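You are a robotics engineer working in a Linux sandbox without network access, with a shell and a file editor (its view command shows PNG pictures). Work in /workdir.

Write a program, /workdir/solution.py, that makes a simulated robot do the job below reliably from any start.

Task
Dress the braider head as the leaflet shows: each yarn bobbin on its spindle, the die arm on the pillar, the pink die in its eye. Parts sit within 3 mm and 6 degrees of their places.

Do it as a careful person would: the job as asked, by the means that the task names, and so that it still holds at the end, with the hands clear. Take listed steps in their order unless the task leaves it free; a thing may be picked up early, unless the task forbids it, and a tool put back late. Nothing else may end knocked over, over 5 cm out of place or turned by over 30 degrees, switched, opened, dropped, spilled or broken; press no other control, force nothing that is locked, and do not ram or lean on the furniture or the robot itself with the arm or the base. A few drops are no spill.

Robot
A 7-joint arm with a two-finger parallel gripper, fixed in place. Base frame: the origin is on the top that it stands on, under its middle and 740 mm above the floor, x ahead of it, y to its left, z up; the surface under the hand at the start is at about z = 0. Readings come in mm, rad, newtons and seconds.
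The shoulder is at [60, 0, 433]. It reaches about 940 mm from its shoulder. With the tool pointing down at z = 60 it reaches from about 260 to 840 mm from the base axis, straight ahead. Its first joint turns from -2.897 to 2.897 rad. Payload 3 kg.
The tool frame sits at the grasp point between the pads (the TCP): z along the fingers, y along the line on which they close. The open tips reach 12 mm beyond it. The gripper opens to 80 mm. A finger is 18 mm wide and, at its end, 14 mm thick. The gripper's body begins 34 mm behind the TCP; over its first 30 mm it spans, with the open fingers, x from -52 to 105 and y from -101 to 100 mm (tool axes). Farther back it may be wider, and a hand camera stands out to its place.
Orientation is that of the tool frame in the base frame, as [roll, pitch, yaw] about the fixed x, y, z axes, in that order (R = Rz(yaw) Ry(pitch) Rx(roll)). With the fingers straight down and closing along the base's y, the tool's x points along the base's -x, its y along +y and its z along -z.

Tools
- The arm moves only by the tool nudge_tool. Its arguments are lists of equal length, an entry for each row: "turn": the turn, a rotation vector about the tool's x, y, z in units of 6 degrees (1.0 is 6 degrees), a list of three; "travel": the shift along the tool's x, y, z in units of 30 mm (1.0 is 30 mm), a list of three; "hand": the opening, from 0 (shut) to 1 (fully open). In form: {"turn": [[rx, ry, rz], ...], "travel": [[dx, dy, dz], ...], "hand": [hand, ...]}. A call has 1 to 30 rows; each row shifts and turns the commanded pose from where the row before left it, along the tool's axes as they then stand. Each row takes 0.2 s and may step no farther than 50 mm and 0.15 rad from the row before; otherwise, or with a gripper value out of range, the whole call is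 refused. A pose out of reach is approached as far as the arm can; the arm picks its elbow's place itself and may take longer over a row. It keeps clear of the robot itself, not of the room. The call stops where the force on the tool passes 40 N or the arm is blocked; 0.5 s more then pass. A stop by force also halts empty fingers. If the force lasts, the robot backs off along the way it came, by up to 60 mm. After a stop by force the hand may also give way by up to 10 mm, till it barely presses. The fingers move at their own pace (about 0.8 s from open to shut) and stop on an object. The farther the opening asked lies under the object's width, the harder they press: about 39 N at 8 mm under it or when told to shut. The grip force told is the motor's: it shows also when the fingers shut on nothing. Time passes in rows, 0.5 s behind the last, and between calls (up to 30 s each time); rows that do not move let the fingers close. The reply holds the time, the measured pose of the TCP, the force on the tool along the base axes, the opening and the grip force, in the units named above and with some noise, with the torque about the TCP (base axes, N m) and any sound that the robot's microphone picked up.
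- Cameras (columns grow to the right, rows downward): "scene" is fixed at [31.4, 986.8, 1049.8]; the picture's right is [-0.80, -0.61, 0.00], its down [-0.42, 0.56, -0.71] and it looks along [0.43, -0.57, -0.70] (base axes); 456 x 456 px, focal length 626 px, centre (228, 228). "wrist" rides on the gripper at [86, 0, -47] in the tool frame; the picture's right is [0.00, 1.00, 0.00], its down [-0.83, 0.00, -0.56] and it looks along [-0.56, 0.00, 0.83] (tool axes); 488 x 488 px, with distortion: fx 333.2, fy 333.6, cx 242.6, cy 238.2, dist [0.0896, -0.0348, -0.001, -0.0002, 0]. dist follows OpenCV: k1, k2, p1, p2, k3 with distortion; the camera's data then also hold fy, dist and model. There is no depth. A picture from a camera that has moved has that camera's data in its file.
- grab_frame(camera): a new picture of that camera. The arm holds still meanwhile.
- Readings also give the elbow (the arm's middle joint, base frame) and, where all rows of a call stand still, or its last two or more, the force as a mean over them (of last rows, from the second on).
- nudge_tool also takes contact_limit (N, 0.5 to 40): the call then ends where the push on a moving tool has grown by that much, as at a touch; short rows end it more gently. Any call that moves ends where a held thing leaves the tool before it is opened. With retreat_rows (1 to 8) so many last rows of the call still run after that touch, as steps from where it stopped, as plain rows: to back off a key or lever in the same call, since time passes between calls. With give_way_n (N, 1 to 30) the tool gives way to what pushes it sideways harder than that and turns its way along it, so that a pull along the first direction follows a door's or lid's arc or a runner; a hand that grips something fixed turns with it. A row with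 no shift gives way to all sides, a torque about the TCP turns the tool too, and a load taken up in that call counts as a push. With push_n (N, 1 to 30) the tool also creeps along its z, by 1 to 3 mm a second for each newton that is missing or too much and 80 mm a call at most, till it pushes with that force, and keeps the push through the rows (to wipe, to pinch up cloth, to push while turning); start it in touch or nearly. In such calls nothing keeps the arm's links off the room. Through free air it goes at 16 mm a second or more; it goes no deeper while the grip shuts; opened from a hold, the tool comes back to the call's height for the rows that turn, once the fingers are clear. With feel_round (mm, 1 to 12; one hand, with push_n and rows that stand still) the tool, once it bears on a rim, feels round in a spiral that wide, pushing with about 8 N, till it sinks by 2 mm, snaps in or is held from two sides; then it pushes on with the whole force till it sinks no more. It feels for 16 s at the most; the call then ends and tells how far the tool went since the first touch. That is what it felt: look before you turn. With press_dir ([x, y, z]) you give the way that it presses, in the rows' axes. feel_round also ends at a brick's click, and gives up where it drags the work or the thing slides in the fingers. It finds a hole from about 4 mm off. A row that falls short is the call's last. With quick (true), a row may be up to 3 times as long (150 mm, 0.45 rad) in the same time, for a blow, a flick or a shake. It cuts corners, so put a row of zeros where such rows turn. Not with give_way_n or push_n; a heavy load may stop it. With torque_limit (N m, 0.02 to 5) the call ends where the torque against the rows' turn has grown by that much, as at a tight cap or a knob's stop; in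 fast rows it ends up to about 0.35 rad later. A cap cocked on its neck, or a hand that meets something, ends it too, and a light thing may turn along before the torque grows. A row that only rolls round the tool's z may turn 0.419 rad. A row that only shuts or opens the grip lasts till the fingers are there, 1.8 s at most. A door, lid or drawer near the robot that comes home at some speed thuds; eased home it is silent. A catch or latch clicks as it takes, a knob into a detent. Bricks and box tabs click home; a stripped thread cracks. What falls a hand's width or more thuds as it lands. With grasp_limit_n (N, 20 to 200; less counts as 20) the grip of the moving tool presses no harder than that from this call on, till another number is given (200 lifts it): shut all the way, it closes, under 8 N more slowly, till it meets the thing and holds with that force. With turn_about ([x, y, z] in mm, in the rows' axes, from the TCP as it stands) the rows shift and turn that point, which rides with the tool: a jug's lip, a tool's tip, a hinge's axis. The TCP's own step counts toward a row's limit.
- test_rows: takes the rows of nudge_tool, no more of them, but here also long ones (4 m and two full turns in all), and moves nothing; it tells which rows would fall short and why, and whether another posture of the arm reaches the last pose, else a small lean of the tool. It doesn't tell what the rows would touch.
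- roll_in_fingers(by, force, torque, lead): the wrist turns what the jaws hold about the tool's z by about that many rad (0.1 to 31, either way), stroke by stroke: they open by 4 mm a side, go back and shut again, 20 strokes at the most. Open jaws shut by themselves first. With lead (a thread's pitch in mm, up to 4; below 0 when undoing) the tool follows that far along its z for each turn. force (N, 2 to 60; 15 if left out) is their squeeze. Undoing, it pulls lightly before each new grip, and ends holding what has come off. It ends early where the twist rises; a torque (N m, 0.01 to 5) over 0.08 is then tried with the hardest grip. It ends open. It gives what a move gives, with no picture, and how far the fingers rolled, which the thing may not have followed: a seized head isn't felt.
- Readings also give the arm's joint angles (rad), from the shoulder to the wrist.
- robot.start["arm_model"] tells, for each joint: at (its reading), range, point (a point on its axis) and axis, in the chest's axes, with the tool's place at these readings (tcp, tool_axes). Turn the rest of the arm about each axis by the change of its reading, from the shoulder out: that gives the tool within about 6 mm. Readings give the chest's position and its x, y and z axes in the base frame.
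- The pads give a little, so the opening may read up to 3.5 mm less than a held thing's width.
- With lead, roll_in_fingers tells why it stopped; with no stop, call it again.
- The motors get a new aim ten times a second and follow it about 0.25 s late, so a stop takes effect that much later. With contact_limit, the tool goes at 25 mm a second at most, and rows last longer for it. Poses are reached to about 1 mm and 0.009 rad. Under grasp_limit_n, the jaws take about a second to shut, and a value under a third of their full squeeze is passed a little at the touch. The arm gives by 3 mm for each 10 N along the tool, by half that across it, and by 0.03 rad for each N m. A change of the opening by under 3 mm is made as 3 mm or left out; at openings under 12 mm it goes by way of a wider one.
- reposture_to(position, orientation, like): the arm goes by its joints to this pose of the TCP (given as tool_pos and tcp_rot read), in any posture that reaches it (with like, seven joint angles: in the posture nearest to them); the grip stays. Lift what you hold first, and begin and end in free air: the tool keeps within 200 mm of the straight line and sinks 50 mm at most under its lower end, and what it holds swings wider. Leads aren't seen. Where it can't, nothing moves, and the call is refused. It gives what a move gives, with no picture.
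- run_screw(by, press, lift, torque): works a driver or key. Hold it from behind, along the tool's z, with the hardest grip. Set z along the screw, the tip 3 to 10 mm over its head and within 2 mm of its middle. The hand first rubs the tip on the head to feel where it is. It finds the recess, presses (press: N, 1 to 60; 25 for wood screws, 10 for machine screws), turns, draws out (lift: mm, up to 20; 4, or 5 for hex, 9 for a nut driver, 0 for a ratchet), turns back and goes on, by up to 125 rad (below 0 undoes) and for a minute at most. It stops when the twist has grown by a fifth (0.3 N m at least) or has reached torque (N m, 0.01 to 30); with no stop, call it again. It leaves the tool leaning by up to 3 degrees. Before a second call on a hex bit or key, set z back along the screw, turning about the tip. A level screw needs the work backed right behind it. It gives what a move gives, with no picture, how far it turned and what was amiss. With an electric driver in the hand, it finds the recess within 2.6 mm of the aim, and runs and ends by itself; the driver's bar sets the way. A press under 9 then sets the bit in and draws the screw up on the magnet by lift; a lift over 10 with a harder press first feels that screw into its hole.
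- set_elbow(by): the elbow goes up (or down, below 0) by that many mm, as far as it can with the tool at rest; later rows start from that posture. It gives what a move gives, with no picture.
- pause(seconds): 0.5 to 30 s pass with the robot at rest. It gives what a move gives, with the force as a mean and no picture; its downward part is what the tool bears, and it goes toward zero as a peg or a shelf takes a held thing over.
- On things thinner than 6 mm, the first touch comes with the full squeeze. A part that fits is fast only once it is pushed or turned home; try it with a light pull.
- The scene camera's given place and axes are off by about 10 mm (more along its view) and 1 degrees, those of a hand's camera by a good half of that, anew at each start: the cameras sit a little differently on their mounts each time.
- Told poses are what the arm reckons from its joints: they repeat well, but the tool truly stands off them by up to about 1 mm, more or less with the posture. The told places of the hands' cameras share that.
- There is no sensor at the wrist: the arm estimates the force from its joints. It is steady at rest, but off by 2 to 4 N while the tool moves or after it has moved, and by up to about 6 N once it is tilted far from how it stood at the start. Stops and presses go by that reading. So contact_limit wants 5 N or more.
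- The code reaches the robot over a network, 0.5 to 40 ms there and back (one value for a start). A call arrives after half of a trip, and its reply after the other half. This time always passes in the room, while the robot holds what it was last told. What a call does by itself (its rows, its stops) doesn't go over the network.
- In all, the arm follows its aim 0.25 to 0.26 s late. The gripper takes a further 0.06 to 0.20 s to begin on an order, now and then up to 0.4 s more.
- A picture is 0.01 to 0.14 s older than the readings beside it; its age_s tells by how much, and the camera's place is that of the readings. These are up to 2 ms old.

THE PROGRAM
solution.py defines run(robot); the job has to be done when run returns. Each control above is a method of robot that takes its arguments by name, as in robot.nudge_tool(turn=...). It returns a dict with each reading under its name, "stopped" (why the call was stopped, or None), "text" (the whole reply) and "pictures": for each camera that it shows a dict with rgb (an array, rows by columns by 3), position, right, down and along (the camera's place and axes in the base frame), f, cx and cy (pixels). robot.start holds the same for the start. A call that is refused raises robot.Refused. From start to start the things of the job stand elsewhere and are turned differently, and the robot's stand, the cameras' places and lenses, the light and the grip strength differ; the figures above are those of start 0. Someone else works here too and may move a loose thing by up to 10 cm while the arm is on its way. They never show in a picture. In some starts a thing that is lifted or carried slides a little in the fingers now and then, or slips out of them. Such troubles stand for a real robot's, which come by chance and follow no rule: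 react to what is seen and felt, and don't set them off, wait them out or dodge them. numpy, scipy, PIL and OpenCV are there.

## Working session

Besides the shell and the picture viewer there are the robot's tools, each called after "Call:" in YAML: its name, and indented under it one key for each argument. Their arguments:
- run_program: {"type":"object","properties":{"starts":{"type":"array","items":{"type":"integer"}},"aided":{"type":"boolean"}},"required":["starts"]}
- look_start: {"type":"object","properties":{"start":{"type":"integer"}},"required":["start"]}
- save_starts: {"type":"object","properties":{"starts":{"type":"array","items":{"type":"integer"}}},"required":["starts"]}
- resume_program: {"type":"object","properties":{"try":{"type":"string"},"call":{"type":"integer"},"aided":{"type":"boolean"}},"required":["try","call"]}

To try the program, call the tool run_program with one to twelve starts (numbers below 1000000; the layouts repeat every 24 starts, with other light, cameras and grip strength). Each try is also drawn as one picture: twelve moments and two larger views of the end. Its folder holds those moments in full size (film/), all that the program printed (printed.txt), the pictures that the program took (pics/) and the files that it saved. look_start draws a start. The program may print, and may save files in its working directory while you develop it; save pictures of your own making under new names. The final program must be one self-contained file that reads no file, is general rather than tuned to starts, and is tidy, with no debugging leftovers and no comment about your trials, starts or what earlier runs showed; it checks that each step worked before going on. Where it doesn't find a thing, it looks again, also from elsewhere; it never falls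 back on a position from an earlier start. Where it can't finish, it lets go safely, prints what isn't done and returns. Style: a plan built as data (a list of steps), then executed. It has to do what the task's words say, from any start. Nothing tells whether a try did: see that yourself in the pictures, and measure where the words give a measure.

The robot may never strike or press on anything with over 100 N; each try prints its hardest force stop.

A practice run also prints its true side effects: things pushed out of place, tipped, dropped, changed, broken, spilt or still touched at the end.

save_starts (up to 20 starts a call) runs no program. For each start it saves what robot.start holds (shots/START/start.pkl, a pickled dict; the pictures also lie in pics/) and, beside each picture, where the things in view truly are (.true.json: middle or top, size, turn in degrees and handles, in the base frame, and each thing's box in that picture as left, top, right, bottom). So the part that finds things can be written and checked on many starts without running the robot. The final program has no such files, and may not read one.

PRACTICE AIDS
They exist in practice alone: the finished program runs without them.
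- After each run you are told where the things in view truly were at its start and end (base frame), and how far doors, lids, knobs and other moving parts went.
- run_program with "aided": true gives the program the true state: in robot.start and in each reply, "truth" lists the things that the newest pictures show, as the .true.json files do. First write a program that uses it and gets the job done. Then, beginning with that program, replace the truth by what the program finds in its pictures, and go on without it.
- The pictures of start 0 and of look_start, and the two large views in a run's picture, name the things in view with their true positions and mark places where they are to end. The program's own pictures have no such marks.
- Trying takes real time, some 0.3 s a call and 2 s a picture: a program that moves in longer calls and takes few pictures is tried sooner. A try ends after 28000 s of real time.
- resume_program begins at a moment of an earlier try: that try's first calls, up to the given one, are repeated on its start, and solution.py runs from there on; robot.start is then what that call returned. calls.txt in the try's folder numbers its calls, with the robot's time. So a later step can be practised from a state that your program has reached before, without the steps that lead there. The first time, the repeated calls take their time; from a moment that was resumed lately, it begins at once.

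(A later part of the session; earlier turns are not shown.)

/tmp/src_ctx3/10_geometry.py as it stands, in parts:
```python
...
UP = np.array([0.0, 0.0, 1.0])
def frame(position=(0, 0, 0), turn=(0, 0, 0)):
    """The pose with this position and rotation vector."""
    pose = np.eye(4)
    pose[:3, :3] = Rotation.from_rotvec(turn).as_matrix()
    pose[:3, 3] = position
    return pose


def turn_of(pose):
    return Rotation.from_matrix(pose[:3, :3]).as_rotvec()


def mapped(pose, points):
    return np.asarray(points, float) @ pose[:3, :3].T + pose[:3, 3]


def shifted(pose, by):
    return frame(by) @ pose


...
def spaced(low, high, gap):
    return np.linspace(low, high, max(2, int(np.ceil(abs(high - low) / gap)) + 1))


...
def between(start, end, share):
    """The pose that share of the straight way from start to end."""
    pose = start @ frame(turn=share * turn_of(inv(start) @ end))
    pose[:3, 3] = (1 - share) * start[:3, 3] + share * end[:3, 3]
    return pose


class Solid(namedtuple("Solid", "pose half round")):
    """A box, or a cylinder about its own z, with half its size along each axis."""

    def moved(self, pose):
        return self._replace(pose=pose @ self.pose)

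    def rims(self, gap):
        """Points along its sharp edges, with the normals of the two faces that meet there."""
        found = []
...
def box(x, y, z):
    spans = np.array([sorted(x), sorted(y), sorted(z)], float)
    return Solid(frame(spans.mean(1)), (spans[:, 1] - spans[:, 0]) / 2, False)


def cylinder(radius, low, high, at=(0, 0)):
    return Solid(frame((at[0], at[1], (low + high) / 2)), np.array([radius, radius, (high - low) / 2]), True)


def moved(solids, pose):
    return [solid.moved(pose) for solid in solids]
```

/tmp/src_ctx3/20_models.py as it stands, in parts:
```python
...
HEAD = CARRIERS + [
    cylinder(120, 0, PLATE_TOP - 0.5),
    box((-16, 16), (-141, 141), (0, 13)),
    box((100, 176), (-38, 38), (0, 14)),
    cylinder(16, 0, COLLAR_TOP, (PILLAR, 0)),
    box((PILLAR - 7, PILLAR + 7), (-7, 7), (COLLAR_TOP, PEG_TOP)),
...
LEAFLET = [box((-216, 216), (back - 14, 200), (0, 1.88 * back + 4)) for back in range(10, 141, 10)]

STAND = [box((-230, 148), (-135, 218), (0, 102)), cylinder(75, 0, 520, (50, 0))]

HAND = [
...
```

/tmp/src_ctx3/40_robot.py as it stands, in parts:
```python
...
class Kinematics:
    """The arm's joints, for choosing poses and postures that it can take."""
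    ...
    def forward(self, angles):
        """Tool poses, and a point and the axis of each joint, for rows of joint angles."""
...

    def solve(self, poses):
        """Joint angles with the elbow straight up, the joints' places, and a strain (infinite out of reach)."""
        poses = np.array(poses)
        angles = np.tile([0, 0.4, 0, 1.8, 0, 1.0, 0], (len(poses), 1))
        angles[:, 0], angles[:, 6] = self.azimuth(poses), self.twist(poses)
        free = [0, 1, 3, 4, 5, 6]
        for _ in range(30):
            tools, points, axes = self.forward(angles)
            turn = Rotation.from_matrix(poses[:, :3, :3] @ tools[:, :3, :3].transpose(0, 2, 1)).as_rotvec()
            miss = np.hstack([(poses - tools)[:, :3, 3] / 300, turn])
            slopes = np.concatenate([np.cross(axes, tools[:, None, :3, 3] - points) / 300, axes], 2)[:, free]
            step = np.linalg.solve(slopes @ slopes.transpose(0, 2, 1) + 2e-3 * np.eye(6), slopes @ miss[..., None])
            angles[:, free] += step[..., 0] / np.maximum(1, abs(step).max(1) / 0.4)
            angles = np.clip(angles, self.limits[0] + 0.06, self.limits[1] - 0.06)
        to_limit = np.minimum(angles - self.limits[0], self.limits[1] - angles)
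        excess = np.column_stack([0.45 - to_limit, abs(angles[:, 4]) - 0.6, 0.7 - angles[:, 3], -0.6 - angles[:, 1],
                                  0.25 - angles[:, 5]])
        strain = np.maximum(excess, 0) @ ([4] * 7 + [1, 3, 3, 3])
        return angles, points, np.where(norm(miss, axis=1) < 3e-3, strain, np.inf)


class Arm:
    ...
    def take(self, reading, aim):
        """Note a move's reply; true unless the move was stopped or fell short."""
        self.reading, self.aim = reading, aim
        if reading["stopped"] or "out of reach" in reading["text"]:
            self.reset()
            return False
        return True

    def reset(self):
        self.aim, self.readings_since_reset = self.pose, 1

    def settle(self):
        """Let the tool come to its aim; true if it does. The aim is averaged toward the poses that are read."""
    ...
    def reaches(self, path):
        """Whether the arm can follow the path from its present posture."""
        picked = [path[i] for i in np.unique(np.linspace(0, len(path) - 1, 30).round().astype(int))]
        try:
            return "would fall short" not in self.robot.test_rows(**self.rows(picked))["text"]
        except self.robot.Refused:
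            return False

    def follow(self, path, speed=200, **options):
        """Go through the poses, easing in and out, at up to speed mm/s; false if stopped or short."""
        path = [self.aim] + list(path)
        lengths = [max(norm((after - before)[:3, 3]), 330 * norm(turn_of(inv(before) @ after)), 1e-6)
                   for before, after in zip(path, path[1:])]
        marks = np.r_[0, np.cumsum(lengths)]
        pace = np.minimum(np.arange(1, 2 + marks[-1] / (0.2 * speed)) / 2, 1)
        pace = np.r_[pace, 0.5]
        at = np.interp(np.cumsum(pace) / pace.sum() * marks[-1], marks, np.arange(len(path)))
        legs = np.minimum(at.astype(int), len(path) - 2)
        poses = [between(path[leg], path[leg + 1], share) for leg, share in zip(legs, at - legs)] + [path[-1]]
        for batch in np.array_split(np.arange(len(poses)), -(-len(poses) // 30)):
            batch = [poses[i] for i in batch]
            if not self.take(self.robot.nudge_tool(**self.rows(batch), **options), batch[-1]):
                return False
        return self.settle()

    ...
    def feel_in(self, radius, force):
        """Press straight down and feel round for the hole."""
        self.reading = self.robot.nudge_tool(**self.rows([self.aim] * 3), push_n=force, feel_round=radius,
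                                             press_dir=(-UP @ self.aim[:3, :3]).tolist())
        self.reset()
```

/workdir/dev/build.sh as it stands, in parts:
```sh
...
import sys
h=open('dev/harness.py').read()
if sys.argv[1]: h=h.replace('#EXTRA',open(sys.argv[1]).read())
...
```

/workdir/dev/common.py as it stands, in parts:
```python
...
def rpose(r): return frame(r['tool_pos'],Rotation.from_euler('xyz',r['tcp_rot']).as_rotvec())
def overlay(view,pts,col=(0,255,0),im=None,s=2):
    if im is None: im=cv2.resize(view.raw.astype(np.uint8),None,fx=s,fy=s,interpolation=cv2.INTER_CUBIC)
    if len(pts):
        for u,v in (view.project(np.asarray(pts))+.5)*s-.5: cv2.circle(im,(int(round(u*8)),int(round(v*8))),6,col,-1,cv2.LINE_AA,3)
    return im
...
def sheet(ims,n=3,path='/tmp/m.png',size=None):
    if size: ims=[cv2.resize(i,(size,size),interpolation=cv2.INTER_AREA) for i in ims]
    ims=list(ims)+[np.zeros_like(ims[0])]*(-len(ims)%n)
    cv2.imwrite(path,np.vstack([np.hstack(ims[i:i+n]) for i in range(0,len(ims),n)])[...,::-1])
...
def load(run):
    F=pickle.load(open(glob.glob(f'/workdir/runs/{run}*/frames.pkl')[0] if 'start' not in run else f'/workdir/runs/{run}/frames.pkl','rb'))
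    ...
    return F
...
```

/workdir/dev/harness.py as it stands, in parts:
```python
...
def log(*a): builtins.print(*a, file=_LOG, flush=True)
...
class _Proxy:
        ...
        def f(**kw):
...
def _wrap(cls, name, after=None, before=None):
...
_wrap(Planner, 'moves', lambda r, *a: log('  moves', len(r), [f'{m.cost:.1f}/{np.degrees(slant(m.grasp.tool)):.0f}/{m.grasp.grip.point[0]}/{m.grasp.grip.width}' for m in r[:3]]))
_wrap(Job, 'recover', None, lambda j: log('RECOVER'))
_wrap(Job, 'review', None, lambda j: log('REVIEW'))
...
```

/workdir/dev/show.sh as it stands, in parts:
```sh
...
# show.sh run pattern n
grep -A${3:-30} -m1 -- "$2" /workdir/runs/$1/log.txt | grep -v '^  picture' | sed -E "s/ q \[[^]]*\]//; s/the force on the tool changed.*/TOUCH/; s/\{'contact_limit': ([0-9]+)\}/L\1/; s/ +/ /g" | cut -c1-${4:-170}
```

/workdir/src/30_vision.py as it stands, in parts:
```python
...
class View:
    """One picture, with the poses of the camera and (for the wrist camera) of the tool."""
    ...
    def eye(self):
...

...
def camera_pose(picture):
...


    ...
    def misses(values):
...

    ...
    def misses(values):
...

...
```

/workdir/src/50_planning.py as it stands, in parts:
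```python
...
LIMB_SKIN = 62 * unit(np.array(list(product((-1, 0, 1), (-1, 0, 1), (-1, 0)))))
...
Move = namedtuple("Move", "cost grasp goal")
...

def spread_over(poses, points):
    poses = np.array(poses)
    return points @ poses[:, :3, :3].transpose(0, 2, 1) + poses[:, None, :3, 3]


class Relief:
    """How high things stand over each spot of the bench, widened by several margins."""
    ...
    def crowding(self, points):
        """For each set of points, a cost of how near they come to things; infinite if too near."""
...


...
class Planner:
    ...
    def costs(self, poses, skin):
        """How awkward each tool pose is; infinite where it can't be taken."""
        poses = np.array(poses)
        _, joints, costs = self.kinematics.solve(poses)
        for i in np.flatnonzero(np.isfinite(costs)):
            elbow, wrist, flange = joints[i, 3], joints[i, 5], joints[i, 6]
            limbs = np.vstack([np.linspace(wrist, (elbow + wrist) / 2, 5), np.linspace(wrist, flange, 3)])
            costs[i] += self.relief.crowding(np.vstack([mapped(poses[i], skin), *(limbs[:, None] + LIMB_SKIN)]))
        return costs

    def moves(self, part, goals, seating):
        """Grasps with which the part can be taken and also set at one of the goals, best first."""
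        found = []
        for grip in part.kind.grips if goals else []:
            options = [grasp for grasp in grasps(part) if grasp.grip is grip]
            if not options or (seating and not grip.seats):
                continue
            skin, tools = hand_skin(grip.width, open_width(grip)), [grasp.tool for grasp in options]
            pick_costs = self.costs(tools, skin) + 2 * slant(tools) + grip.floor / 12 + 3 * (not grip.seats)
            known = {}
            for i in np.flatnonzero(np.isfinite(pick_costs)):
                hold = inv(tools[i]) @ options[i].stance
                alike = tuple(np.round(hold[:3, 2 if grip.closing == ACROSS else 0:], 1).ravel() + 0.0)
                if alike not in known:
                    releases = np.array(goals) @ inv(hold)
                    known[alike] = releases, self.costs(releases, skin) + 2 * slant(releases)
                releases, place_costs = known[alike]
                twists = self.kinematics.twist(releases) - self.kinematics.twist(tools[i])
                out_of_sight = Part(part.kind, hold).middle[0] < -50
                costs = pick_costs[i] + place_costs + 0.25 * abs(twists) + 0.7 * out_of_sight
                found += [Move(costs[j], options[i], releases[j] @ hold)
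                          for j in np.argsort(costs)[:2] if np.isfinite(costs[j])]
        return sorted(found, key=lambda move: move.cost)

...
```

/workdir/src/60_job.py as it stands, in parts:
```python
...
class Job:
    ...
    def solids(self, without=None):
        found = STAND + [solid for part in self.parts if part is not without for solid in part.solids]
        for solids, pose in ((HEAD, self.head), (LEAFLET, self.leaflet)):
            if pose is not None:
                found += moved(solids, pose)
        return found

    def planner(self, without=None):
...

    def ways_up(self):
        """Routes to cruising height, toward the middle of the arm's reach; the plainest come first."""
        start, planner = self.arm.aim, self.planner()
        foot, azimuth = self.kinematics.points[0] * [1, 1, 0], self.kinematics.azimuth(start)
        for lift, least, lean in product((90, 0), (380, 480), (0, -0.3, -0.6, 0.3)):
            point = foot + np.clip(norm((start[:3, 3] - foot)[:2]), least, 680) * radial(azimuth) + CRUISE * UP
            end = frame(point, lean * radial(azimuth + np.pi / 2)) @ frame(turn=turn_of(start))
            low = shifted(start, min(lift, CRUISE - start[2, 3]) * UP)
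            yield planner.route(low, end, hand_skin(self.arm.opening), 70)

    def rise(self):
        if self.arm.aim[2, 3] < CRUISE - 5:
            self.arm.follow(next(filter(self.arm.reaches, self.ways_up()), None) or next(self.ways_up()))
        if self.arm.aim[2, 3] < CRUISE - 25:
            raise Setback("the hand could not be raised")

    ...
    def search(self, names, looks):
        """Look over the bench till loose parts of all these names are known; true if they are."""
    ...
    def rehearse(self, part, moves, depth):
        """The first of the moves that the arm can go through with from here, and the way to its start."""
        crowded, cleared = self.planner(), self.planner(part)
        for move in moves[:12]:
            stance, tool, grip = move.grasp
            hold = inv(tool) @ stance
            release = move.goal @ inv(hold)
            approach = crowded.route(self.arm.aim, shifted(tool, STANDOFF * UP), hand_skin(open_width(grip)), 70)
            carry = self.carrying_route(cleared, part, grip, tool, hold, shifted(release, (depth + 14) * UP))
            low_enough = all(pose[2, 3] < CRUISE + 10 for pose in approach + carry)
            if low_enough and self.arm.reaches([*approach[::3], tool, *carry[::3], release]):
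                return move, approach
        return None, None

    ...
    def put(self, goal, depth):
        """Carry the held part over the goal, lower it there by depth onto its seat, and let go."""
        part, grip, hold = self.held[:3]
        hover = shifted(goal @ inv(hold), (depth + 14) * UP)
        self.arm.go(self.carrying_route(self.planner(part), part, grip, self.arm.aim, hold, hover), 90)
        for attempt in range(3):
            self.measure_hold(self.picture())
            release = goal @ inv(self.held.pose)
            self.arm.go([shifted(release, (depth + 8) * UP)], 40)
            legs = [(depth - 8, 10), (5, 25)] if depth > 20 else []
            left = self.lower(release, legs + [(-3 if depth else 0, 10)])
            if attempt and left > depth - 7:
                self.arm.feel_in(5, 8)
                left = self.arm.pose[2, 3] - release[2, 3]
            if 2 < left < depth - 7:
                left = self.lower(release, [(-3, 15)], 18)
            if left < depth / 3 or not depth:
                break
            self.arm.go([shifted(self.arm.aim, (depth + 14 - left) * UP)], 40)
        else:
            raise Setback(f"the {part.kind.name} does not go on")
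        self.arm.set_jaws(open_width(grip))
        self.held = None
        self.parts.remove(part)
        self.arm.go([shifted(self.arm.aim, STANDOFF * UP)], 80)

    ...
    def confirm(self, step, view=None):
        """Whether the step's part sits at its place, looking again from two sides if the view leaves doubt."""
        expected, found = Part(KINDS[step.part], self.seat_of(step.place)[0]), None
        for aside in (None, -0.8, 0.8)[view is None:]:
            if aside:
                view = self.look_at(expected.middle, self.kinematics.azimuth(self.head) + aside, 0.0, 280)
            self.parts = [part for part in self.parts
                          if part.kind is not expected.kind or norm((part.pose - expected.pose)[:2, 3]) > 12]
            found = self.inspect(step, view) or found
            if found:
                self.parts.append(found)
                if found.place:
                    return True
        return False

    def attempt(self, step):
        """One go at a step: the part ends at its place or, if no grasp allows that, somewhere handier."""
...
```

```bash
cd /workdir; sed -n '/STEP.*spindle 5/,$p' runs/019_start30/log.txt | grep -v picture | sed -n 3,26p | sed -E "s/the force on the tool changed.*/TOUCH/; s/\{'contact_limit': ([0-9]+)\}/L\1/; s/ +/ /g" | cut -c1-170; python3 - <<'E'
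exec(open('dev/common.py').read())
_,M=pickle.load(open('runs/019_start30/moves.pkl','rb'))
for i,(k,kw,r) in enumerate(M):
    if abs(r['tool_pos'][0]-491)<6 and abs(r['tool_pos'][1]-293)<4 and r['tool_pos'][2]<200:
        print(i,k,len(kw.get('hand',[])),r['tool_pos'],r['tcp_rot'],np.sum(kw['travel'],0)*30,np.sum(kw['turn'],0)*6,(r['stopped'] or '')[:30])
E
```

```text
 235 nudge 1 t=373 [377.8 243.8 335.1] F [ 1.2 0.7 -1.6] o 80.1 0.0 q [ 0.6 -0.1 0. 2.5 -0. 1.1 -0.1] 
 236 nudge 2 t=374 [377.8 243.8 335.1] F [ 1.2 0.7 -1.7] o 80.1 0.0 q [ 0.6 -0.1 0. 2.5 -0. 1.1 -0.1] 
 237 repos 0 t=377 [745.6 293.2 334.7] F [-0.5 -0.2 -1.4] o 80.1 0.0 q [ 0.4 0.7 -0. 1.2 0. 1.2 -0. ] 
 238 nudge 4 t=378 [745.7 293.3 335. ] F [-0.3 -0.1 -1.1] o 80.1 0.1 q [ 0.4 0.7 -0. 1.2 0. 1.2 -0. ] 
 noticed ['white[804, 257, 35]', 'die a[387, 375, 8]', 'die[254, 307, 14]', 'white[834, 336, 35]']
 moves 7 ['4.6/24/0/35', '4.9/24/0/35', '6.1/32/0/35']
 241 nudge 28 t=385 [833.7 335.5 115.9] F [ 0.9 1.6 -0.6] o 57.0 0.1 q [ 0.2 1.3 0.3 0.9 -0.6 0.6 -2.7] 
 fit q=0.80 moved [ 2. 1. -0.1] white bobbin [836.3 337. 34.9] tilt 0.1 ERR [ 0.3 -2. -0.1] truetilt 0 trueyaw -171.0
 243 nudge 10 t=388 [836.1 337.6 108.5] F [ 0.3 1.5 -0.9] o 57.0 0.1 q [ 0.3 1.4 0.3 0.8 -0.6 0.6 -2.5] 
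 244 nudge 14 L10 t=391 [835.4 335.9 56. ] F [-0.1 1.1 -0.1] o 57.0 0.0 q [ 0.4 1.6 -0. 0.5 -0.2 0.6 -2.7] 
 245 nudge 1 t=393 [835.4 336. 56.1] F [0. 1.1 0. ] o 35.0 20.2 q [ 0.4 1.6 -0. 0.5 -0.2 0.6 -2.7] 
 246 nudge 2 t=394 [835.4 336. 56.1] F [ 0. 1. -0.1] o 35.0 19.9 q [ 0.4 1.6 -0. 0.5 -0.2 0.6 -2.7] 
 248 nudge 16 t=398 [650.5 344.9 137.3] F [ 0.7 0.7 -1.2] o 35.0 19.9 q [ 0.9 0.8 -0.4 1.8 -0.2 0.3 -1.9] 
 249 nudge 15 t=401 [491.5 293.4 192.9] F [ 1.6 1.4 -0.4] o 35.0 20.5 q [ 1.4 0.5 -0.8 2.3 -0.2 0.4 -1.4] 
 fit q=0.77 moved [-0.3 -0.2 -0.3] white bobbin [836.1 335.9 34.7] tilt 1.1 ERR [30.1 76.9 -0.3] truetilt 0 trueyaw 13.0
 fit q=0.75 moved [-0.3 -0.2 -0.1] white bobbin [836. 335.9 34.9] tilt 1.3 ERR [30. 76.9 -0.1] truetilt 0 trueyaw 13.0
 fit q=0.85 moved [-0. -0.1 -0.4] white bobbin [491.8 292.8 171.1] tilt 0.9 ERR [ 0.8 -2.2 0.1] truetilt 1 trueyaw 138.0
 fit q=0.85 moved [-0. -0.1 -0.4] white bobbin [491.8 292.8 171.1] tilt 0.9 ERR [ 0.8 -2.2 0.1] truetilt 1 trueyaw 138.0
 fit q=0.75 moved [-0.1 0.1 0.4] white bobbin [836. 335.9 34.6] tilt 1.1 ERR [30. 76.9 -0.4] truetilt 0 trueyaw 13.0
 hold [-21.9 0. 51.7] [171.6 22.6 36.5] NOW white bobbin [492.2 292.8 171.8] tilt 0.2 ERR [ 1.2 -2.2 0.8] truetilt 1 trueyaw 138.0
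 251 nudge 4 t=403 [491.7 293. 187.3] F [ 1.2 0.5 -0.1] o 35.0 19.7 q [ 1.4 0.5 -0.7 2.3 -0.2 0.4 -1.4] 
 252 nudge 12 L8 t=406 [492.7 292.2 171.8] F [ 3.8 -0.3 1. ] o 35.0 19.9 q [ 1.4 0.5 -0.7 2.3 -0.2 0.4 -1.4] 
 253 nudge 17 L8 t=410 [493.8 291.9 106.6] F [9.1 0.1 2.5] o 35.0 19.8 q [ 1.3 0.7 -0.6 2.3 -0.2 0.3 -1.4] 
 254 nudge 8 L8 t=412 [493.8 291.8 103.3] F [5.8 1.1 0.9] o 35.0 20.1 q [ 1.3 0.7 -0.6 2.3 -0.2 0.3 -1.4] stopped in row 6: TOUCH
173 nudge_tool 15 [491.5, 293.4, 192.9] [3.142, -0.416, -0.789] [-76.06 113.86 -94.61] [-10.97   0.    24.64] 
174 nudge_tool 4 [491.7, 293.0, 187.3] [3.142, -0.416, -0.789] [-2.3   0.08  5.45] [ 0.    0.03 -0.02] 
175 nudge_tool 12 [492.7, 292.2, 171.8] [-3.138, -0.422, -0.79] [-6.48  0.06 14.63] [ 0.    0.03 -0.02] 
176 nudge_tool 17 [493.8, 291.9, 106.6] [-3.138, -0.416, -0.792] [-26.7    0.11  59.37] [-0.03 -0.04 -0.03] 
177 nudge_tool 8 [493.8, 291.8, 103.3] [-3.14, -0.417, -0.791] [-3.66  0.2   7.19] [-0.02  0.03 -0.05] stopped in row 6: the force on
178 nudge_tool 5 [493.8, 292.1, 103.2] [-3.142, -0.423, -0.789] [-4.04  0.93  3.68] [ 0.   0.1 -0.2] 
179 nudge_tool 4 [493.8, 292.3, 103.1] [-3.142, -0.423, -0.789] [-0.  0. -0.] [-0.  0.  0.] 
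180 nudge_tool 4 [493.8, 292.3, 103.1] [-3.142, -0.421, -0.789] [-0.  0. -0.] [-0.  0.  0.] 
181 nudge_tool 4 [493.7, 292.3, 102.9] [-3.14, -0.423, -0.789] [-0.  0. -0.] [-0.  0.  0.] 
182 nudge_tool 1 [493.8, 292.3, 102.8] [-3.142, -0.421, -0.789] [ 0. -0.  0.] [-0.  0. -0.] 
183 nudge_tool 2 [493.9, 292.3, 102.9] [-3.142, -0.421, -0.789] [ 0. -0.  0.] [-0.  0. -0.] 
184 nudge_tool 7 [489.0, 293.8, 158.3] [3.142, -0.419, -0.789] [ 24.63  -0.09 -54.71] [-0.  0. -0.] 
185 nudge_tool 4 [489.0, 293.7, 158.0] [3.142, -0.421, -0.778] [-0.  0.  0.] [-0.  0. -0.] 
186 nudge_tool 4 [489.0, 293.7, 158.1] [3.142, -0.421, -0.78] [-0.  0.  0.] [-0.  0. -0.] 
187 nudge_tool 4 [489.0, 293.7, 158.1] [3.142, -0.421, -0.78] [-0.  0.  0.] [-0.  0. -0.] 
```

```bash
cd /workdir; cat > /tmp/d.py <<'E'
exec(open('dev/common.py').read())
def chain(kw):
    T=np.eye(4)
    for t,d in zip(kw['turn'],kw['travel']): T=T@frame(np.array(d)*30,np.radians(6)*np.array(t))
    return T
rows=[]
for r in sorted(glob.glob('runs/019*/moves.pkl')):
    _,M=pickle.load(open(r,'rb'))
    for i,(k,kw,b) in enumerate(M):
        if b['stopped'] and 'force on' in b['stopped']:
            T=np.eye(4); j=i+1; ok=True
            while True:
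                if M[j][2]['stopped']: ok=False;break
                T=T@chain(M[j][1])
                if M[j][2]['tool_pos'][2]>b['tool_pos'][2]+40: break
                j+=1
            if not ok: continue
            cmd=rpose(M[j][2])@inv(T)
            # commanded line before: from last free pose (before first contact_limit call)
            h=i
            while 'contact_limit' in M[h][1]: h-=1
            rows.append(np.r_[(cmd-rpose(b))[:3,3],(cmd-rpose(M[h][2]))[:2,3],(rpose(b)-rpose(M[h][2]))[:2,3]])
R=np.array(rows); print(len(R)); print('cmd-measured | cmd-line | measured-line'); print(R[np.argsort(-norm(R[:,5:],axis=1))][:14]); print(np.sqrt((R**2).mean(0)), R.mean(0)); print([m[2]['stopped'] for m in M if m[2]['stopped']][3])
E
python3 /tmp/d.py
```

```text
32
cmd-measured | cmd-line | measured-line
[[-1.57  1.96 -0.4   0.33  0.06  1.9  -1.9 ]
 [-2.81  1.21  0.   -0.71  0.01  2.1  -1.2 ]
 [-1.71  1.38 -0.2  -0.21  0.08  1.5  -1.3 ]
 [-0.01 -0.03 -0.1   1.39  0.57  1.4   0.6 ]
 [-0.2  -0.    0.1   1.2  -0.1   1.4  -0.1 ]
 [ 0.43  0.22 -0.4  -0.87  0.02 -1.3  -0.2 ]
 [-0.91  0.81 -0.1   0.19  0.71  1.1  -0.1 ]
 [-0.2   0.3   0.1   0.6  -0.2   0.8  -0.5 ]
 [ 0.   -0.4  -0.3   0.7  -0.9   0.7  -0.5 ]
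 [-0.56 -0.16  0.4   0.04  0.44  0.6   0.6 ]
 [-0.   -0.1   0.2   0.2   0.7   0.2   0.8 ]
 [-0.15 -0.45 -0.2  -0.25 -1.25 -0.1  -0.8 ]
 [-0.8  -0.2  -0.3  -0.6   0.5   0.2   0.7 ]
 [-0.12 -0.31  0.3  -0.62  0.19 -0.5   0.5 ]]
[0.77 0.58 0.29 0.59 0.46 0.8  0.62] [-0.42  0.2  -0.08 -0.16 -0.03  0.26 -0.23]
stopped in row 7: the force on the tool changed by as much as was asked; the commanded pose now lies on the row's line, as far along as the tool got
```

```bash
cd /workdir; cat > /tmp/e.py <<'E'
exec(open('dev/common.py').read())
import re
ims=[]
for k in (0,2,5,6,7,8,9,10,11):
    st=pickle.load(open(f'shots/{k}/start.pkl','rb')); sc=st['pictures']['scene']; v=View(sc,camera_pose(sc))
    for l in open(f'runs/011_start{k}/log.txt'):
        m=re.search(r'^head \[([^]]*)\] (\S+)',l)
        if m: H=frame(np.array(m[1].split(),float),np.radians(float(m[2]))*UP)
    im=None
    for along,z,col in ((500,0,(255,0,0)),(-230,0,(0,0,255)),(500,300,(255,255,0))):
        im=overlay(v,mapped(H,[(along,y,z) for y in range(-700,700,15)]),col,im,1)
    ims.append(im)
sheet(ims,3)
E
python3 /tmp/e.py
```

```text
(no output)
```

View /tmp/m.png

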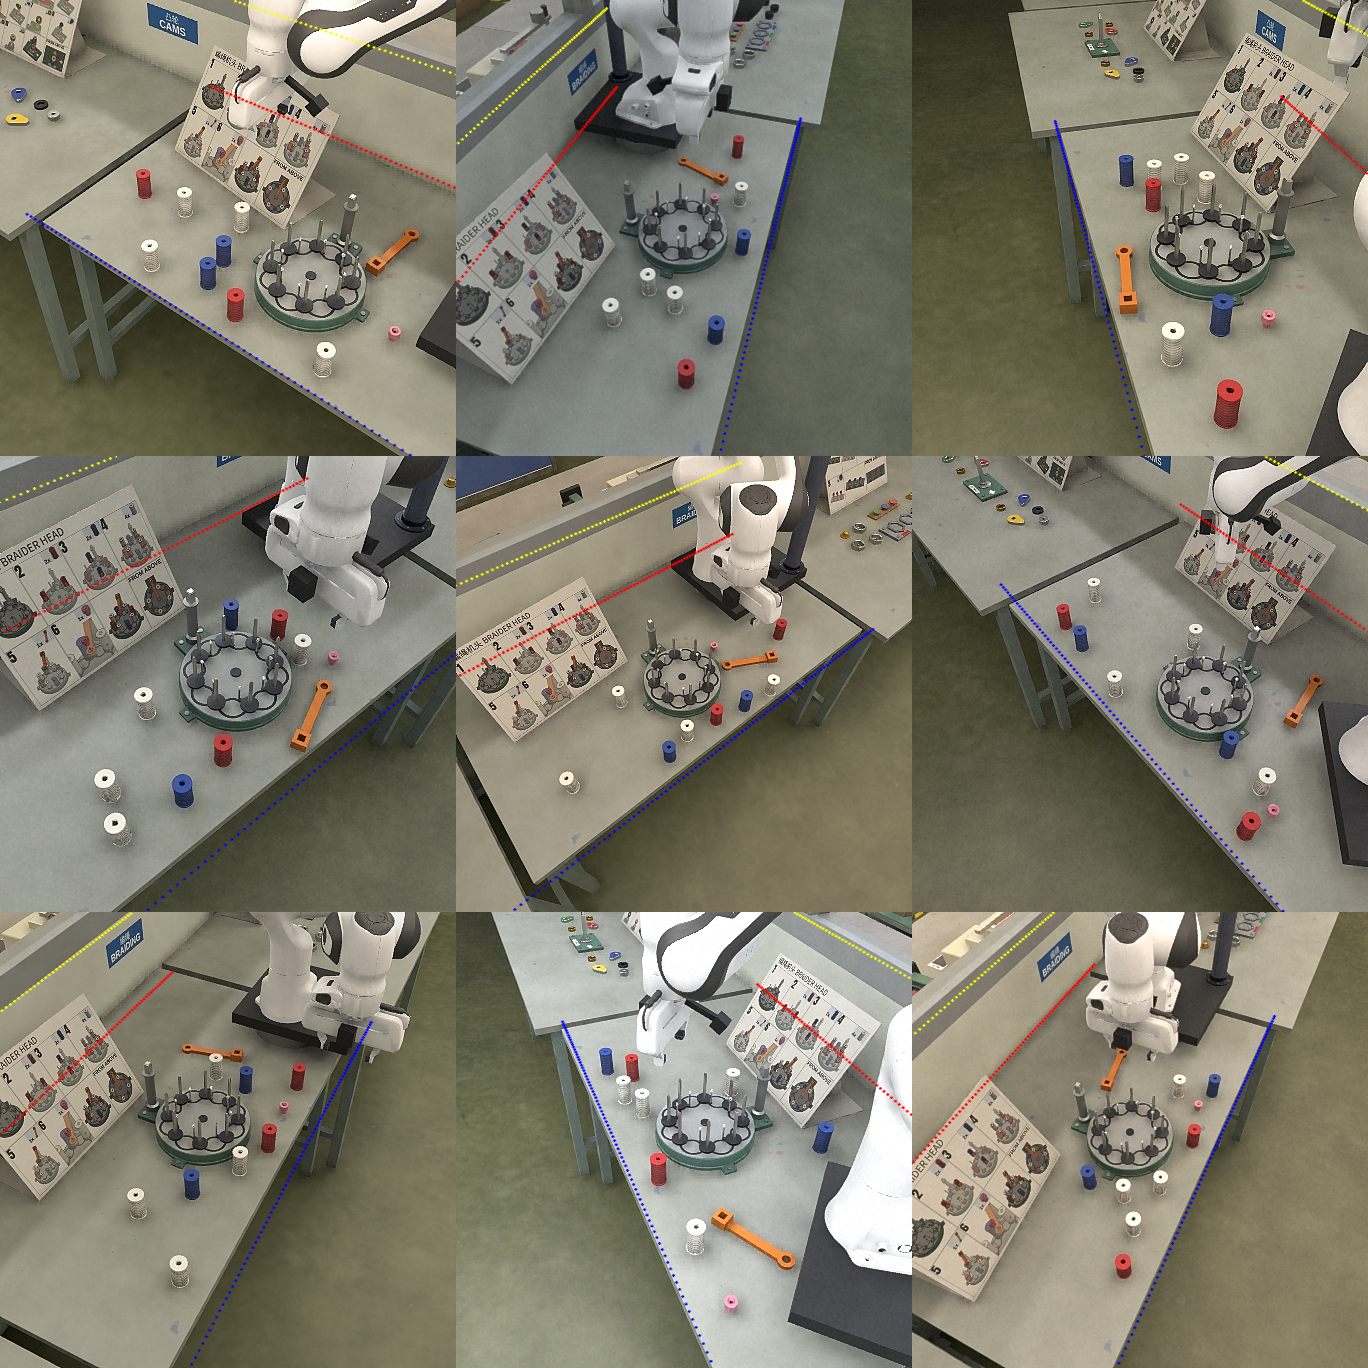

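```bash
cd /workdir; cat > /tmp/e.py <<'E'
exec(open('dev/common.py').read())
for k,(u,v) in ((2,(622-456,78)),(6,(412,524-456)),(7,(793-456,572-456)),(11,(1217-912,985-912))):
    sc=pickle.load(open(f'shots/{k}/start.pkl','rb'))['pictures']['scene']; C=camera_pose(sc)
    ray=C[:3,:3]@[(u-sc['cx'])/sc['f'],(v-sc['cy'])/sc['f'],1]; print(k,C[:3,3]+ray*(110-C[2,3])/ray[2])
E
python3 /tmp/e.py
```

```text
2 [-151.32  177.68  110.  ]
6 [-150.77  150.38  110.  ]
7 [-180.78  180.89  110.  ]
11 [-116.07  187.37  110.  ]
```

```bash
cd /workdir; python3 - <<'E'
def sub(path,a,b):
    s=open(path).read(); assert s.count(a)==1,(path,a[:60],s.count(a)); open(path,'w').write(s.replace(a,b))
G,M,R,P,J='src/10_geometry.py','src/20_models.py','src/40_robot.py','src/50_planning.py','src/60_job.py'
sub(G,'''class Solid(namedtuple''','''def milestones(path):
    """How far along the path each pose lies; a turn counts as a shift at arm's length."""
    return np.cumsum([0] + [max(norm((after - before)[:3, 3]), 330 * norm(turn_of(inv(before) @ after)), 1e-6)
                            for before, after in zip(path, path[1:])])


def resampled(path, distances):
    """The poses at these distances along the path."""
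    at = np.interp(distances, milestones(path), np.arange(len(path)))
    legs = np.minimum(at.astype(int), len(path) - 2)
    return [between(path[leg], path[leg + 1], share) for leg, share in zip(legs, at - legs)]


class Solid(namedtuple''')
sub(M,'''STAND = [box((-230, 148), (-135, 218), (0, 102)), cylinder(75, 0, 520, (50, 0))]
''','''# The wall behind the bench, in the head's frame, and the robot's stand with its foot and post.
WALL = [box((485, 520), (-1000, 1000), (0, 1000))]
STAND = [box((-230, 148), (-135, 218), (0, 102)), cylinder(75, 0, 520, (50, 0)), cylinder(40, 0, 1000, (-150, 175))]
''')
sub(R,'''    def solve(self, poses):''','''    def misses(self, angles, poses):
        """How far the tool is from the poses, how each joint would move it, and the joints' places."""
        tools, points, axes = self.forward(angles)
        turn = Rotation.from_matrix(poses[:, :3, :3] @ tools[:, :3, :3].transpose(0, 2, 1)).as_rotvec()
        return (np.hstack([(poses - tools)[:, :3, 3] / 300, turn]),
                np.concatenate([np.cross(axes, tools[:, None, :3, 3] - points) / 300, axes], 2), points)

    def track(self, angles, path):
        """The joints' places along a path, which the robot follows from these angles with the least motion."""
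        angles, places = np.array([angles]), []
        for pose in resampled(path, spaced(0, milestones(path)[-1], 25)):
            miss, slopes, points = self.misses(angles, pose[None])
            step = slopes[0] @ np.linalg.solve(slopes[0].T @ slopes[0] + 1e-3 * np.eye(6), miss[0])
            angles = np.clip(angles + step, *self.limits)
            places.append(points[0])
        return np.array(places)

    def solve(self, poses):''')
sub(R,'''            tools, points, axes = self.forward(angles)
            turn = Rotation.from_matrix(poses[:, :3, :3] @ tools[:, :3, :3].transpose(0, 2, 1)).as_rotvec()
            miss = np.hstack([(poses - tools)[:, :3, 3] / 300, turn])
            slopes = np.concatenate([np.cross(axes, tools[:, None, :3, 3] - points) / 300, axes], 2)[:, free]
''','''            miss, slopes, points = self.misses(angles, poses)
            slopes = slopes[:, free]
''')
sub(R,'''        self.reading, self.aim = reading, aim
        if reading["stopped"] or "out of reach" in reading["text"]:
            self.reset()
            return False
        return True
''','''        start, self.reading, self.aim = self.aim, reading, aim
        if "row's line" in (reading["stopped"] or ""):
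            way = (aim - start)[:3, 3]
            self.aim = between(start, aim, (self.pose - start)[:3, 3] @ way / max(way @ way, 1e-6))
        elif reading["stopped"] or "out of reach" in reading["text"]:
            self.reset()
        else:
            return True
        return False
''')
sub(R,'''        lengths = [max(norm((after - before)[:3, 3]), 330 * norm(turn_of(inv(before) @ after)), 1e-6)
                   for before, after in zip(path, path[1:])]
        marks = np.r_[0, np.cumsum(lengths)]
        pace = np.minimum(np.arange(1, 2 + marks[-1] / (0.2 * speed)) / 2, 1)
        pace = np.r_[pace, 0.5]
        at = np.interp(np.cumsum(pace) / pace.sum() * marks[-1], marks, np.arange(len(path)))
        legs = np.minimum(at.astype(int), len(path) - 2)
        poses = [between(path[leg], path[leg + 1], share) for leg, share in zip(legs, at - legs)] + [path[-1]]
''','''        length = milestones(path)[-1]
        pace = np.r_[np.minimum(np.arange(1, 2 + length / (0.2 * speed)) / 2, 1), 0.5]
        poses = resampled(path, np.cumsum(pace) / pace.sum() * length) + [path[-1]]
''')
sub(R,'''                return False
        return self.settle()
''','''                return False
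        return "contact_limit" in options or self.settle()
''')
sub(P,'''def spread_over(poses, points):''','''def limb_skin(joints):
    """Points round the elbow, forearm and wrist, for rows of the joints' places."""
    spine = np.hstack([joints[:, 2:3], np.linspace(joints[:, 3], joints[:, 5], 8, axis=1),
                       np.linspace(joints[:, 5], joints[:, 6], 3, axis=1)])
    return (spine[:, :, None] + LIMB_SKIN).reshape(len(joints), -1, 3)


def spread_over(poses, points):''')
sub(P,'''        for i in np.flatnonzero(np.isfinite(costs)):
            elbow, wrist, flange = joints[i, 3], joints[i, 5], joints[i, 6]
            limbs = np.vstack([np.linspace(wrist, (elbow + wrist) / 2, 5), np.linspace(wrist, flange, 3)])
            costs[i] += self.relief.crowding(np.vstack([mapped(poses[i], skin), *(limbs[:, None] + LIMB_SKIN)]))
        return costs
''','''        limbs = limb_skin(joints)
        for i in np.flatnonzero(np.isfinite(costs)):
            costs[i] += self.relief.crowding(np.vstack([mapped(poses[i], skin), limbs[i]]))
        return costs

    def limbs_clear(self, angles, path):
        """Whether the arm's links keep off things while it follows the path from these joint angles."""
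        return np.isfinite(self.relief.crowding(limb_skin(self.kinematics.track(angles, path)))[1:]).all()
''')
sub(J,'''        for solids, pose in ((HEAD, self.head), (LEAFLET, self.leaflet)):
            if pose is not None:
                found += moved(solids, pose)
        return found
''','''        if self.head is not None:
            found += moved(HEAD, self.head)
        if self.leaflet is not None:
            found += moved(LEAFLET, self.leaflet) + moved(WALL, self.head)
        return found
''')
sub(J,'''            if attempt and left > depth - 7:
                self.arm.feel_in(5, 8)
''','''            if attempt and left > depth - 7:
                self.arm.feel_in(5, 8)
                release = shifted(release, (self.arm.aim - release)[:3, 3] * [1, 1, 0])
''')
E
cat > /tmp/c.py <<'E'
exec(open('dev/common.py').read())
K=Kinematics(pickle.load(open('shots/6/start.pkl','rb')))
for r in sorted(glob.glob('runs/019*')):
    F=pickle.load(open(r+'/frames.pkl','rb')); f=F[-1]; del F
    sets={'ped':STAND[1:2],'post':STAND[2:],'wall':moved(WALL,f['head']),'leaf':moved(LEAFLET,f['leaflet']),'head':moved(HEAD,f['head'])+STAND[:1]}
    Rl={k:Relief(v) for k,v in sets.items()}
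    _,M=pickle.load(open(r+'/moves.pkl','rb')); out=[]; err=[]
    for n,((_,_,a),(k,kw,b)) in enumerate(zip(M,M[1:])):
        if k=='nudge_tool' and not b['stopped'] and 'push_n' not in kw and len(kw['hand'])>6:
            T=K.forward(np.array([a['joint angles']]))[0][0]; P=[T]
            for t,d in zip(kw['turn'],kw['travel']): T=T@frame(np.array(d)*30,np.radians(6)*np.array(t)); P.append(T)
            t0=time.time(); J=K.track(a['joint angles'],P+[P[-1]]); dt=time.time()-t0
            err.append(norm(J[-1,3]-K.forward(np.array([b['joint angles']]))[1][0,3]))
        else: J=K.forward(np.array([b['joint angles']]))[1]
        c={k:v.crowding(limb_skin(J)).max() for k,v in Rl.items()}
        if max(c.values())>0: out.append((n,k[0],{k:float(v) for k,v in c.items() if v}))
    print(r,np.percentile(err,[50,90,100]),dt,len(J),out)
E
python3 /tmp/c.py
```

```text
runs/019_start24 [15.77 27.19 38.15] 0.0022966861724853516 1 []
runs/019_start30 [15.17 24.44 38.41] 0.0018498897552490234 1 [(44, 'n', {'head': 0.3}), (45, 'n', {'head': 0.3}), (46, 'n', {'head': 0.3})]
runs/019_start31 [15.96 25.6  38.1 ] 0.00193023681640625 1 []
runs/019_start34 [16.1  24.15 31.28] 0.0027883052825927734 1 []
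```

```bash
cd /workdir; python3 - <<'E'
def sub(path,a,b):
    s=open(path).read(); assert s.count(a)==1,(path,a[:60],s.count(a)); open(path,'w').write(s.replace(a,b))
G,M,R,P,J='src/10_geometry.py','src/20_models.py','src/40_robot.py','src/50_planning.py','src/60_job.py'
sub(R,"spaced(0, milestones(path)[-1], 25)):","spaced(0, milestones(path)[-1], 25)[1:]) + [path[-1]]:")
sub(P,'''                found += [Move(costs[j], options[i], releases[j] @ hold)
                          for j in np.argsort(costs)[:2] if np.isfinite(costs[j])]''','''                found += [Move(costs[j] + 0.2 * rank, options[i], releases[j] @ hold)
                          for rank, j in enumerate(np.argsort(costs)[:6]) if np.isfinite(costs[j])]''')
sub(J,'''    def ways_up(self):
        """Routes to cruising height, toward the middle of the arm's reach; the plainest come first."""
        start, planner = self.arm.aim, self.planner()
''','''    def passable(self, planner, path):
        """Whether the arm can follow the path from here, with its links clear of things."""
        return planner.limbs_clear(self.arm.reading["joint angles"], [self.arm.aim] + path) and self.arm.reaches(path)

    def ways_up(self, planner):
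        """Routes to cruising height, toward the middle of the arm's reach; the plainest come first."""
        start = self.arm.aim
''')
sub(J,'''            self.arm.follow(next(filter(self.arm.reaches, self.ways_up()), None) or next(self.ways_up()))
''','''            planner = self.planner()
            plainest = next(self.ways_up(planner))
            self.arm.follow(next((way for way in self.ways_up(planner) if self.passable(planner, way)), plainest))
''')
sub(J,'''            if low_enough and self.arm.reaches([*approach[::3], tool, *carry[::3], release]):''','''            if low_enough and self.passable(cleared, [*approach[::3], tool, *carry[::3], carry[-1], release]):''')
s=open(J).read().replace("for move in moves[:12]:","for move in moves[:16]:"); open(J,'w').write(s)
sub('dev/harness.py',"_wrap(Job, 'recover',","_wrap(Planner, 'limbs_clear', lambda r, *a: r or log('  LIMBS not clear'))\n_wrap(Job, 'recover',")
E
(echo "SEED=3; TILT=(0.9,1.3); HEIGHT=(15,50); ROOM=40; TOSSES={'spindle 2':1,'spindle 6':1,'spindle 4':1,'spindle 1':1,'spindle 3':1,'spindle 5':1,'spindle 7':1}; LAST='spindle 7'"; cat dev/x_loop.py) > /tmp/x.py; dev/build.sh /tmp/x.py
```

```text
1627 solution.py
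```

Call:
run_program:
  starts: [30,31,35,24]
  aided: true

```text
start 30: the program ran to its end; ended at 2027 s after 1124 calls; force stops 1, the hardest at 40 N; side effects: none; picture: runs/020_start30/film.png
truly, at the start (base frame, mm): yarn bobbin middle [599.0, 336.0, 35.0], turned 117.0 degrees; yarn bobbin middle [806.0, 259.0, 35.0], turned 13.0 degrees; yarn bobbin middle [358.0, 76.0, 35.0], turned 1.0 degrees; yarn bobbin middle [836.0, 339.0, 35.0], turned -171.0 degrees; yarn bobbin middle [295.0, 170.0, 35.0], turned 101.0 degrees; yarn bobbin middle [652.0, 155.0, 35.0], turned 135.0 degrees; yarn bobbin middle [707.0, 354.0, 35.0], turned -22.0 degrees; yarn bobbin middle [308.0, 256.0, 35.0], turned -7.0 degrees; die arm middle [390.0, 377.0, 12.0], turned -65.0 degrees; braiding die middle [256.0, 308.0, 14.0], turned -7.0 degrees
truly, at the end (base frame, mm): 
red bobbin t90@278:ok4
red bobbin t90@204:ok1
blue bobbin t0@343:ok1
white bobbin t90@285:ok2
white bobbin t90@169:ok6
white bobbin toss failed stopped in row 15: the arm w:ok2
white bobbin t90@267:ok2

start 31: the program ran to its end; ended at 3318 s after 2310 calls; force stops 0; side effects: none; picture: runs/020_start31/film.png
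truly, at the start (base frame, mm): yarn bobbin middle [416.0, 428.0, 35.0], turned 130.0 degrees; yarn bobbin middle [846.0, 338.0, 35.0], turned 32.0 degrees; yarn bobbin middle [319.0, 448.0, 35.0], turned 37.0 degrees; yarn bobbin middle [598.0, 200.0, 35.0], turned 92.0 degrees; yarn bobbin middle [34.0, 319.0, 35.0], turned 61.0 degrees; yarn bobbin middle [514.0, 415.0, 35.0], turned -159.0 degrees; yarn bobbin middle [591.0, 434.0, 35.0], turned -66.0 degrees; yarn bobbin middle [219.0, 459.0, 35.0], turned -67.0 degrees; die arm middle [190.0, 336.0, 12.0], turned 62.0 degrees; braiding die middle [243.0, 222.0, 14.0], turned -178.0 degrees
truly, at the end (base frame, mm): 
red bobbin t90@290:ok1
red bobbin t90@219:ok1
blue bobbin t0@179:ok1
white bobbin t90@315:ok3
white bobbin t90@349:ok2
white bobbin t?@486:ok1
white bobbin t?@486:FAIL10

start 35: the program ran to its end; ended at 785 s after 433 calls; force stops 0; side effects: none; picture: runs/020_start35/film.png
truly, at the start (base frame, mm): yarn bobbin middle [850.0, 314.0, 35.0], turned -16.0 degrees; yarn bobbin middle [750.0, 290.0, 35.0], turned 92.0 degrees; yarn bobbin middle [250.0, 312.0, 35.0], turned -67.0 degrees; yarn bobbin middle [620.0, 302.0, 35.0], turned 11.0 degrees; yarn bobbin middle [447.0, 325.0, 35.0], turned -160.0 degrees; yarn bobbin middle [680.0, 228.0, 35.0], turned 73.0 degrees; yarn bobbin middle [683.0, 129.0, 35.0], turned 41.0 degrees; yarn bobbin middle [297.0, 220.0, 35.0], turned 115.0 degrees; die arm middle [288.0, -2.0, 12.0], turned -81.0 degrees; braiding die middle [326.0, 295.0, 14.0], turned 145.0 degrees
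truly, at the end (base frame, mm): yarn bobbin middle [827.0, 75.0, 18.0], turned -65.0 degrees; yarn bobbin middle [750.0, 290.0, 35.0], turned 92.0 degrees; yarn bobbin middle [250.0, 312.0, 35.0], turned -67.0 degrees; yarn bobbin middle [620.0, 302.0, 35.0], turned 11.0 degrees; yarn bobbin middle [428.0, 129.0, 81.0], turned -131.0 degrees; yarn bobbin middle [680.0, 228.0, 35.0], turned 73.0 degrees; yarn bobbin middle [390.0, 282.0, 35.0], turned 73.0 degrees; yarn bobbin middle [297.0, 220.0, 35.0], turned 115.0 degrees; die arm middle [288.0, -2.0, 12.0], turned -81.0 degrees; braiding die middle [326.0, 295.0, 14.0], turned 145.0 degrees; braider leaflet middle [855.0, -69.0, 133.0], turned -176.0 degrees
red bobbin t90@207:ok4
red bobbin t90@329:FAIL10

start 24: the program ran to its end; ended at 1328 s after 791 calls; force stops 0; side effects: none; picture: runs/020_start24/film.png
truly, at the start (base frame, mm): yarn bobbin middle [905.0, 156.0, 35.0], turned -1.0 degrees; yarn bobbin middle [638.0, 104.0, 35.0], turned 150.0 degrees; yarn bobbin middle [605.0, 218.0, 35.0], turned 27.0 degrees; yarn bobbin middle [725.0, 329.0, 35.0], turned -136.0 degrees; yarn bobbin middle [492.0, 325.0, 35.0], turned -171.0 degrees; yarn bobbin middle [778.0, 147.0, 35.0], turned -34.0 degrees; yarn bobbin middle [592.0, 291.0, 35.0], turned -97.0 degrees; yarn bobbin middle [277.0, 328.0, 35.0], turned -95.0 degrees; die arm middle [309.0, -48.0, 12.0], turned -8.0 degrees; braiding die middle [201.0, 175.0, 14.0], turned 7.0 degrees; thickness gauge middle [290.0, -570.0, 155.0], turned 0.0 degrees; braider leaflet middle [740.0, -83.0, 133.0], turned 170.0 degrees
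truly, at the end (base frame, mm): yarn bobbin middle [328.0, 129.0, 81.0], turned 74.0 degrees; yarn bobbin middle [329.0, 196.0, 81.0], turned 18.0 degrees; yarn bobbin middle [444.0, 81.0, 81.0], turned -63.0 degrees; yarn bobbin middle [491.0, 129.0, 81.0], turned -46.0 degrees; yarn bobbin middle [492.0, 196.0, 81.0], turned 57.0 degrees; yarn bobbin middle [377.0, 81.0, 81.0], turned -34.0 degrees; yarn bobbin middle [376.0, 244.0, 81.0], turned 104.0 degrees; yarn bobbin middle [444.0, 243.0, 81.0], turned -44.0 degrees; braiding die middle [201.0, 175.0, 14.0], turned 7.0 degrees; braider leaflet middle [740.0, -83.0, 133.0], turned 170.0 degrees
red bobbin t90@259:ok1
red bobbin toss failed the arm fell short of its ai:ok1
blue bobbin t90@343:ok1
white bobbin t90@395:ok1
white bobbin t90@296:ok1
white bobbin t90@285:ok1
white bobbin t90@322:ok2
```

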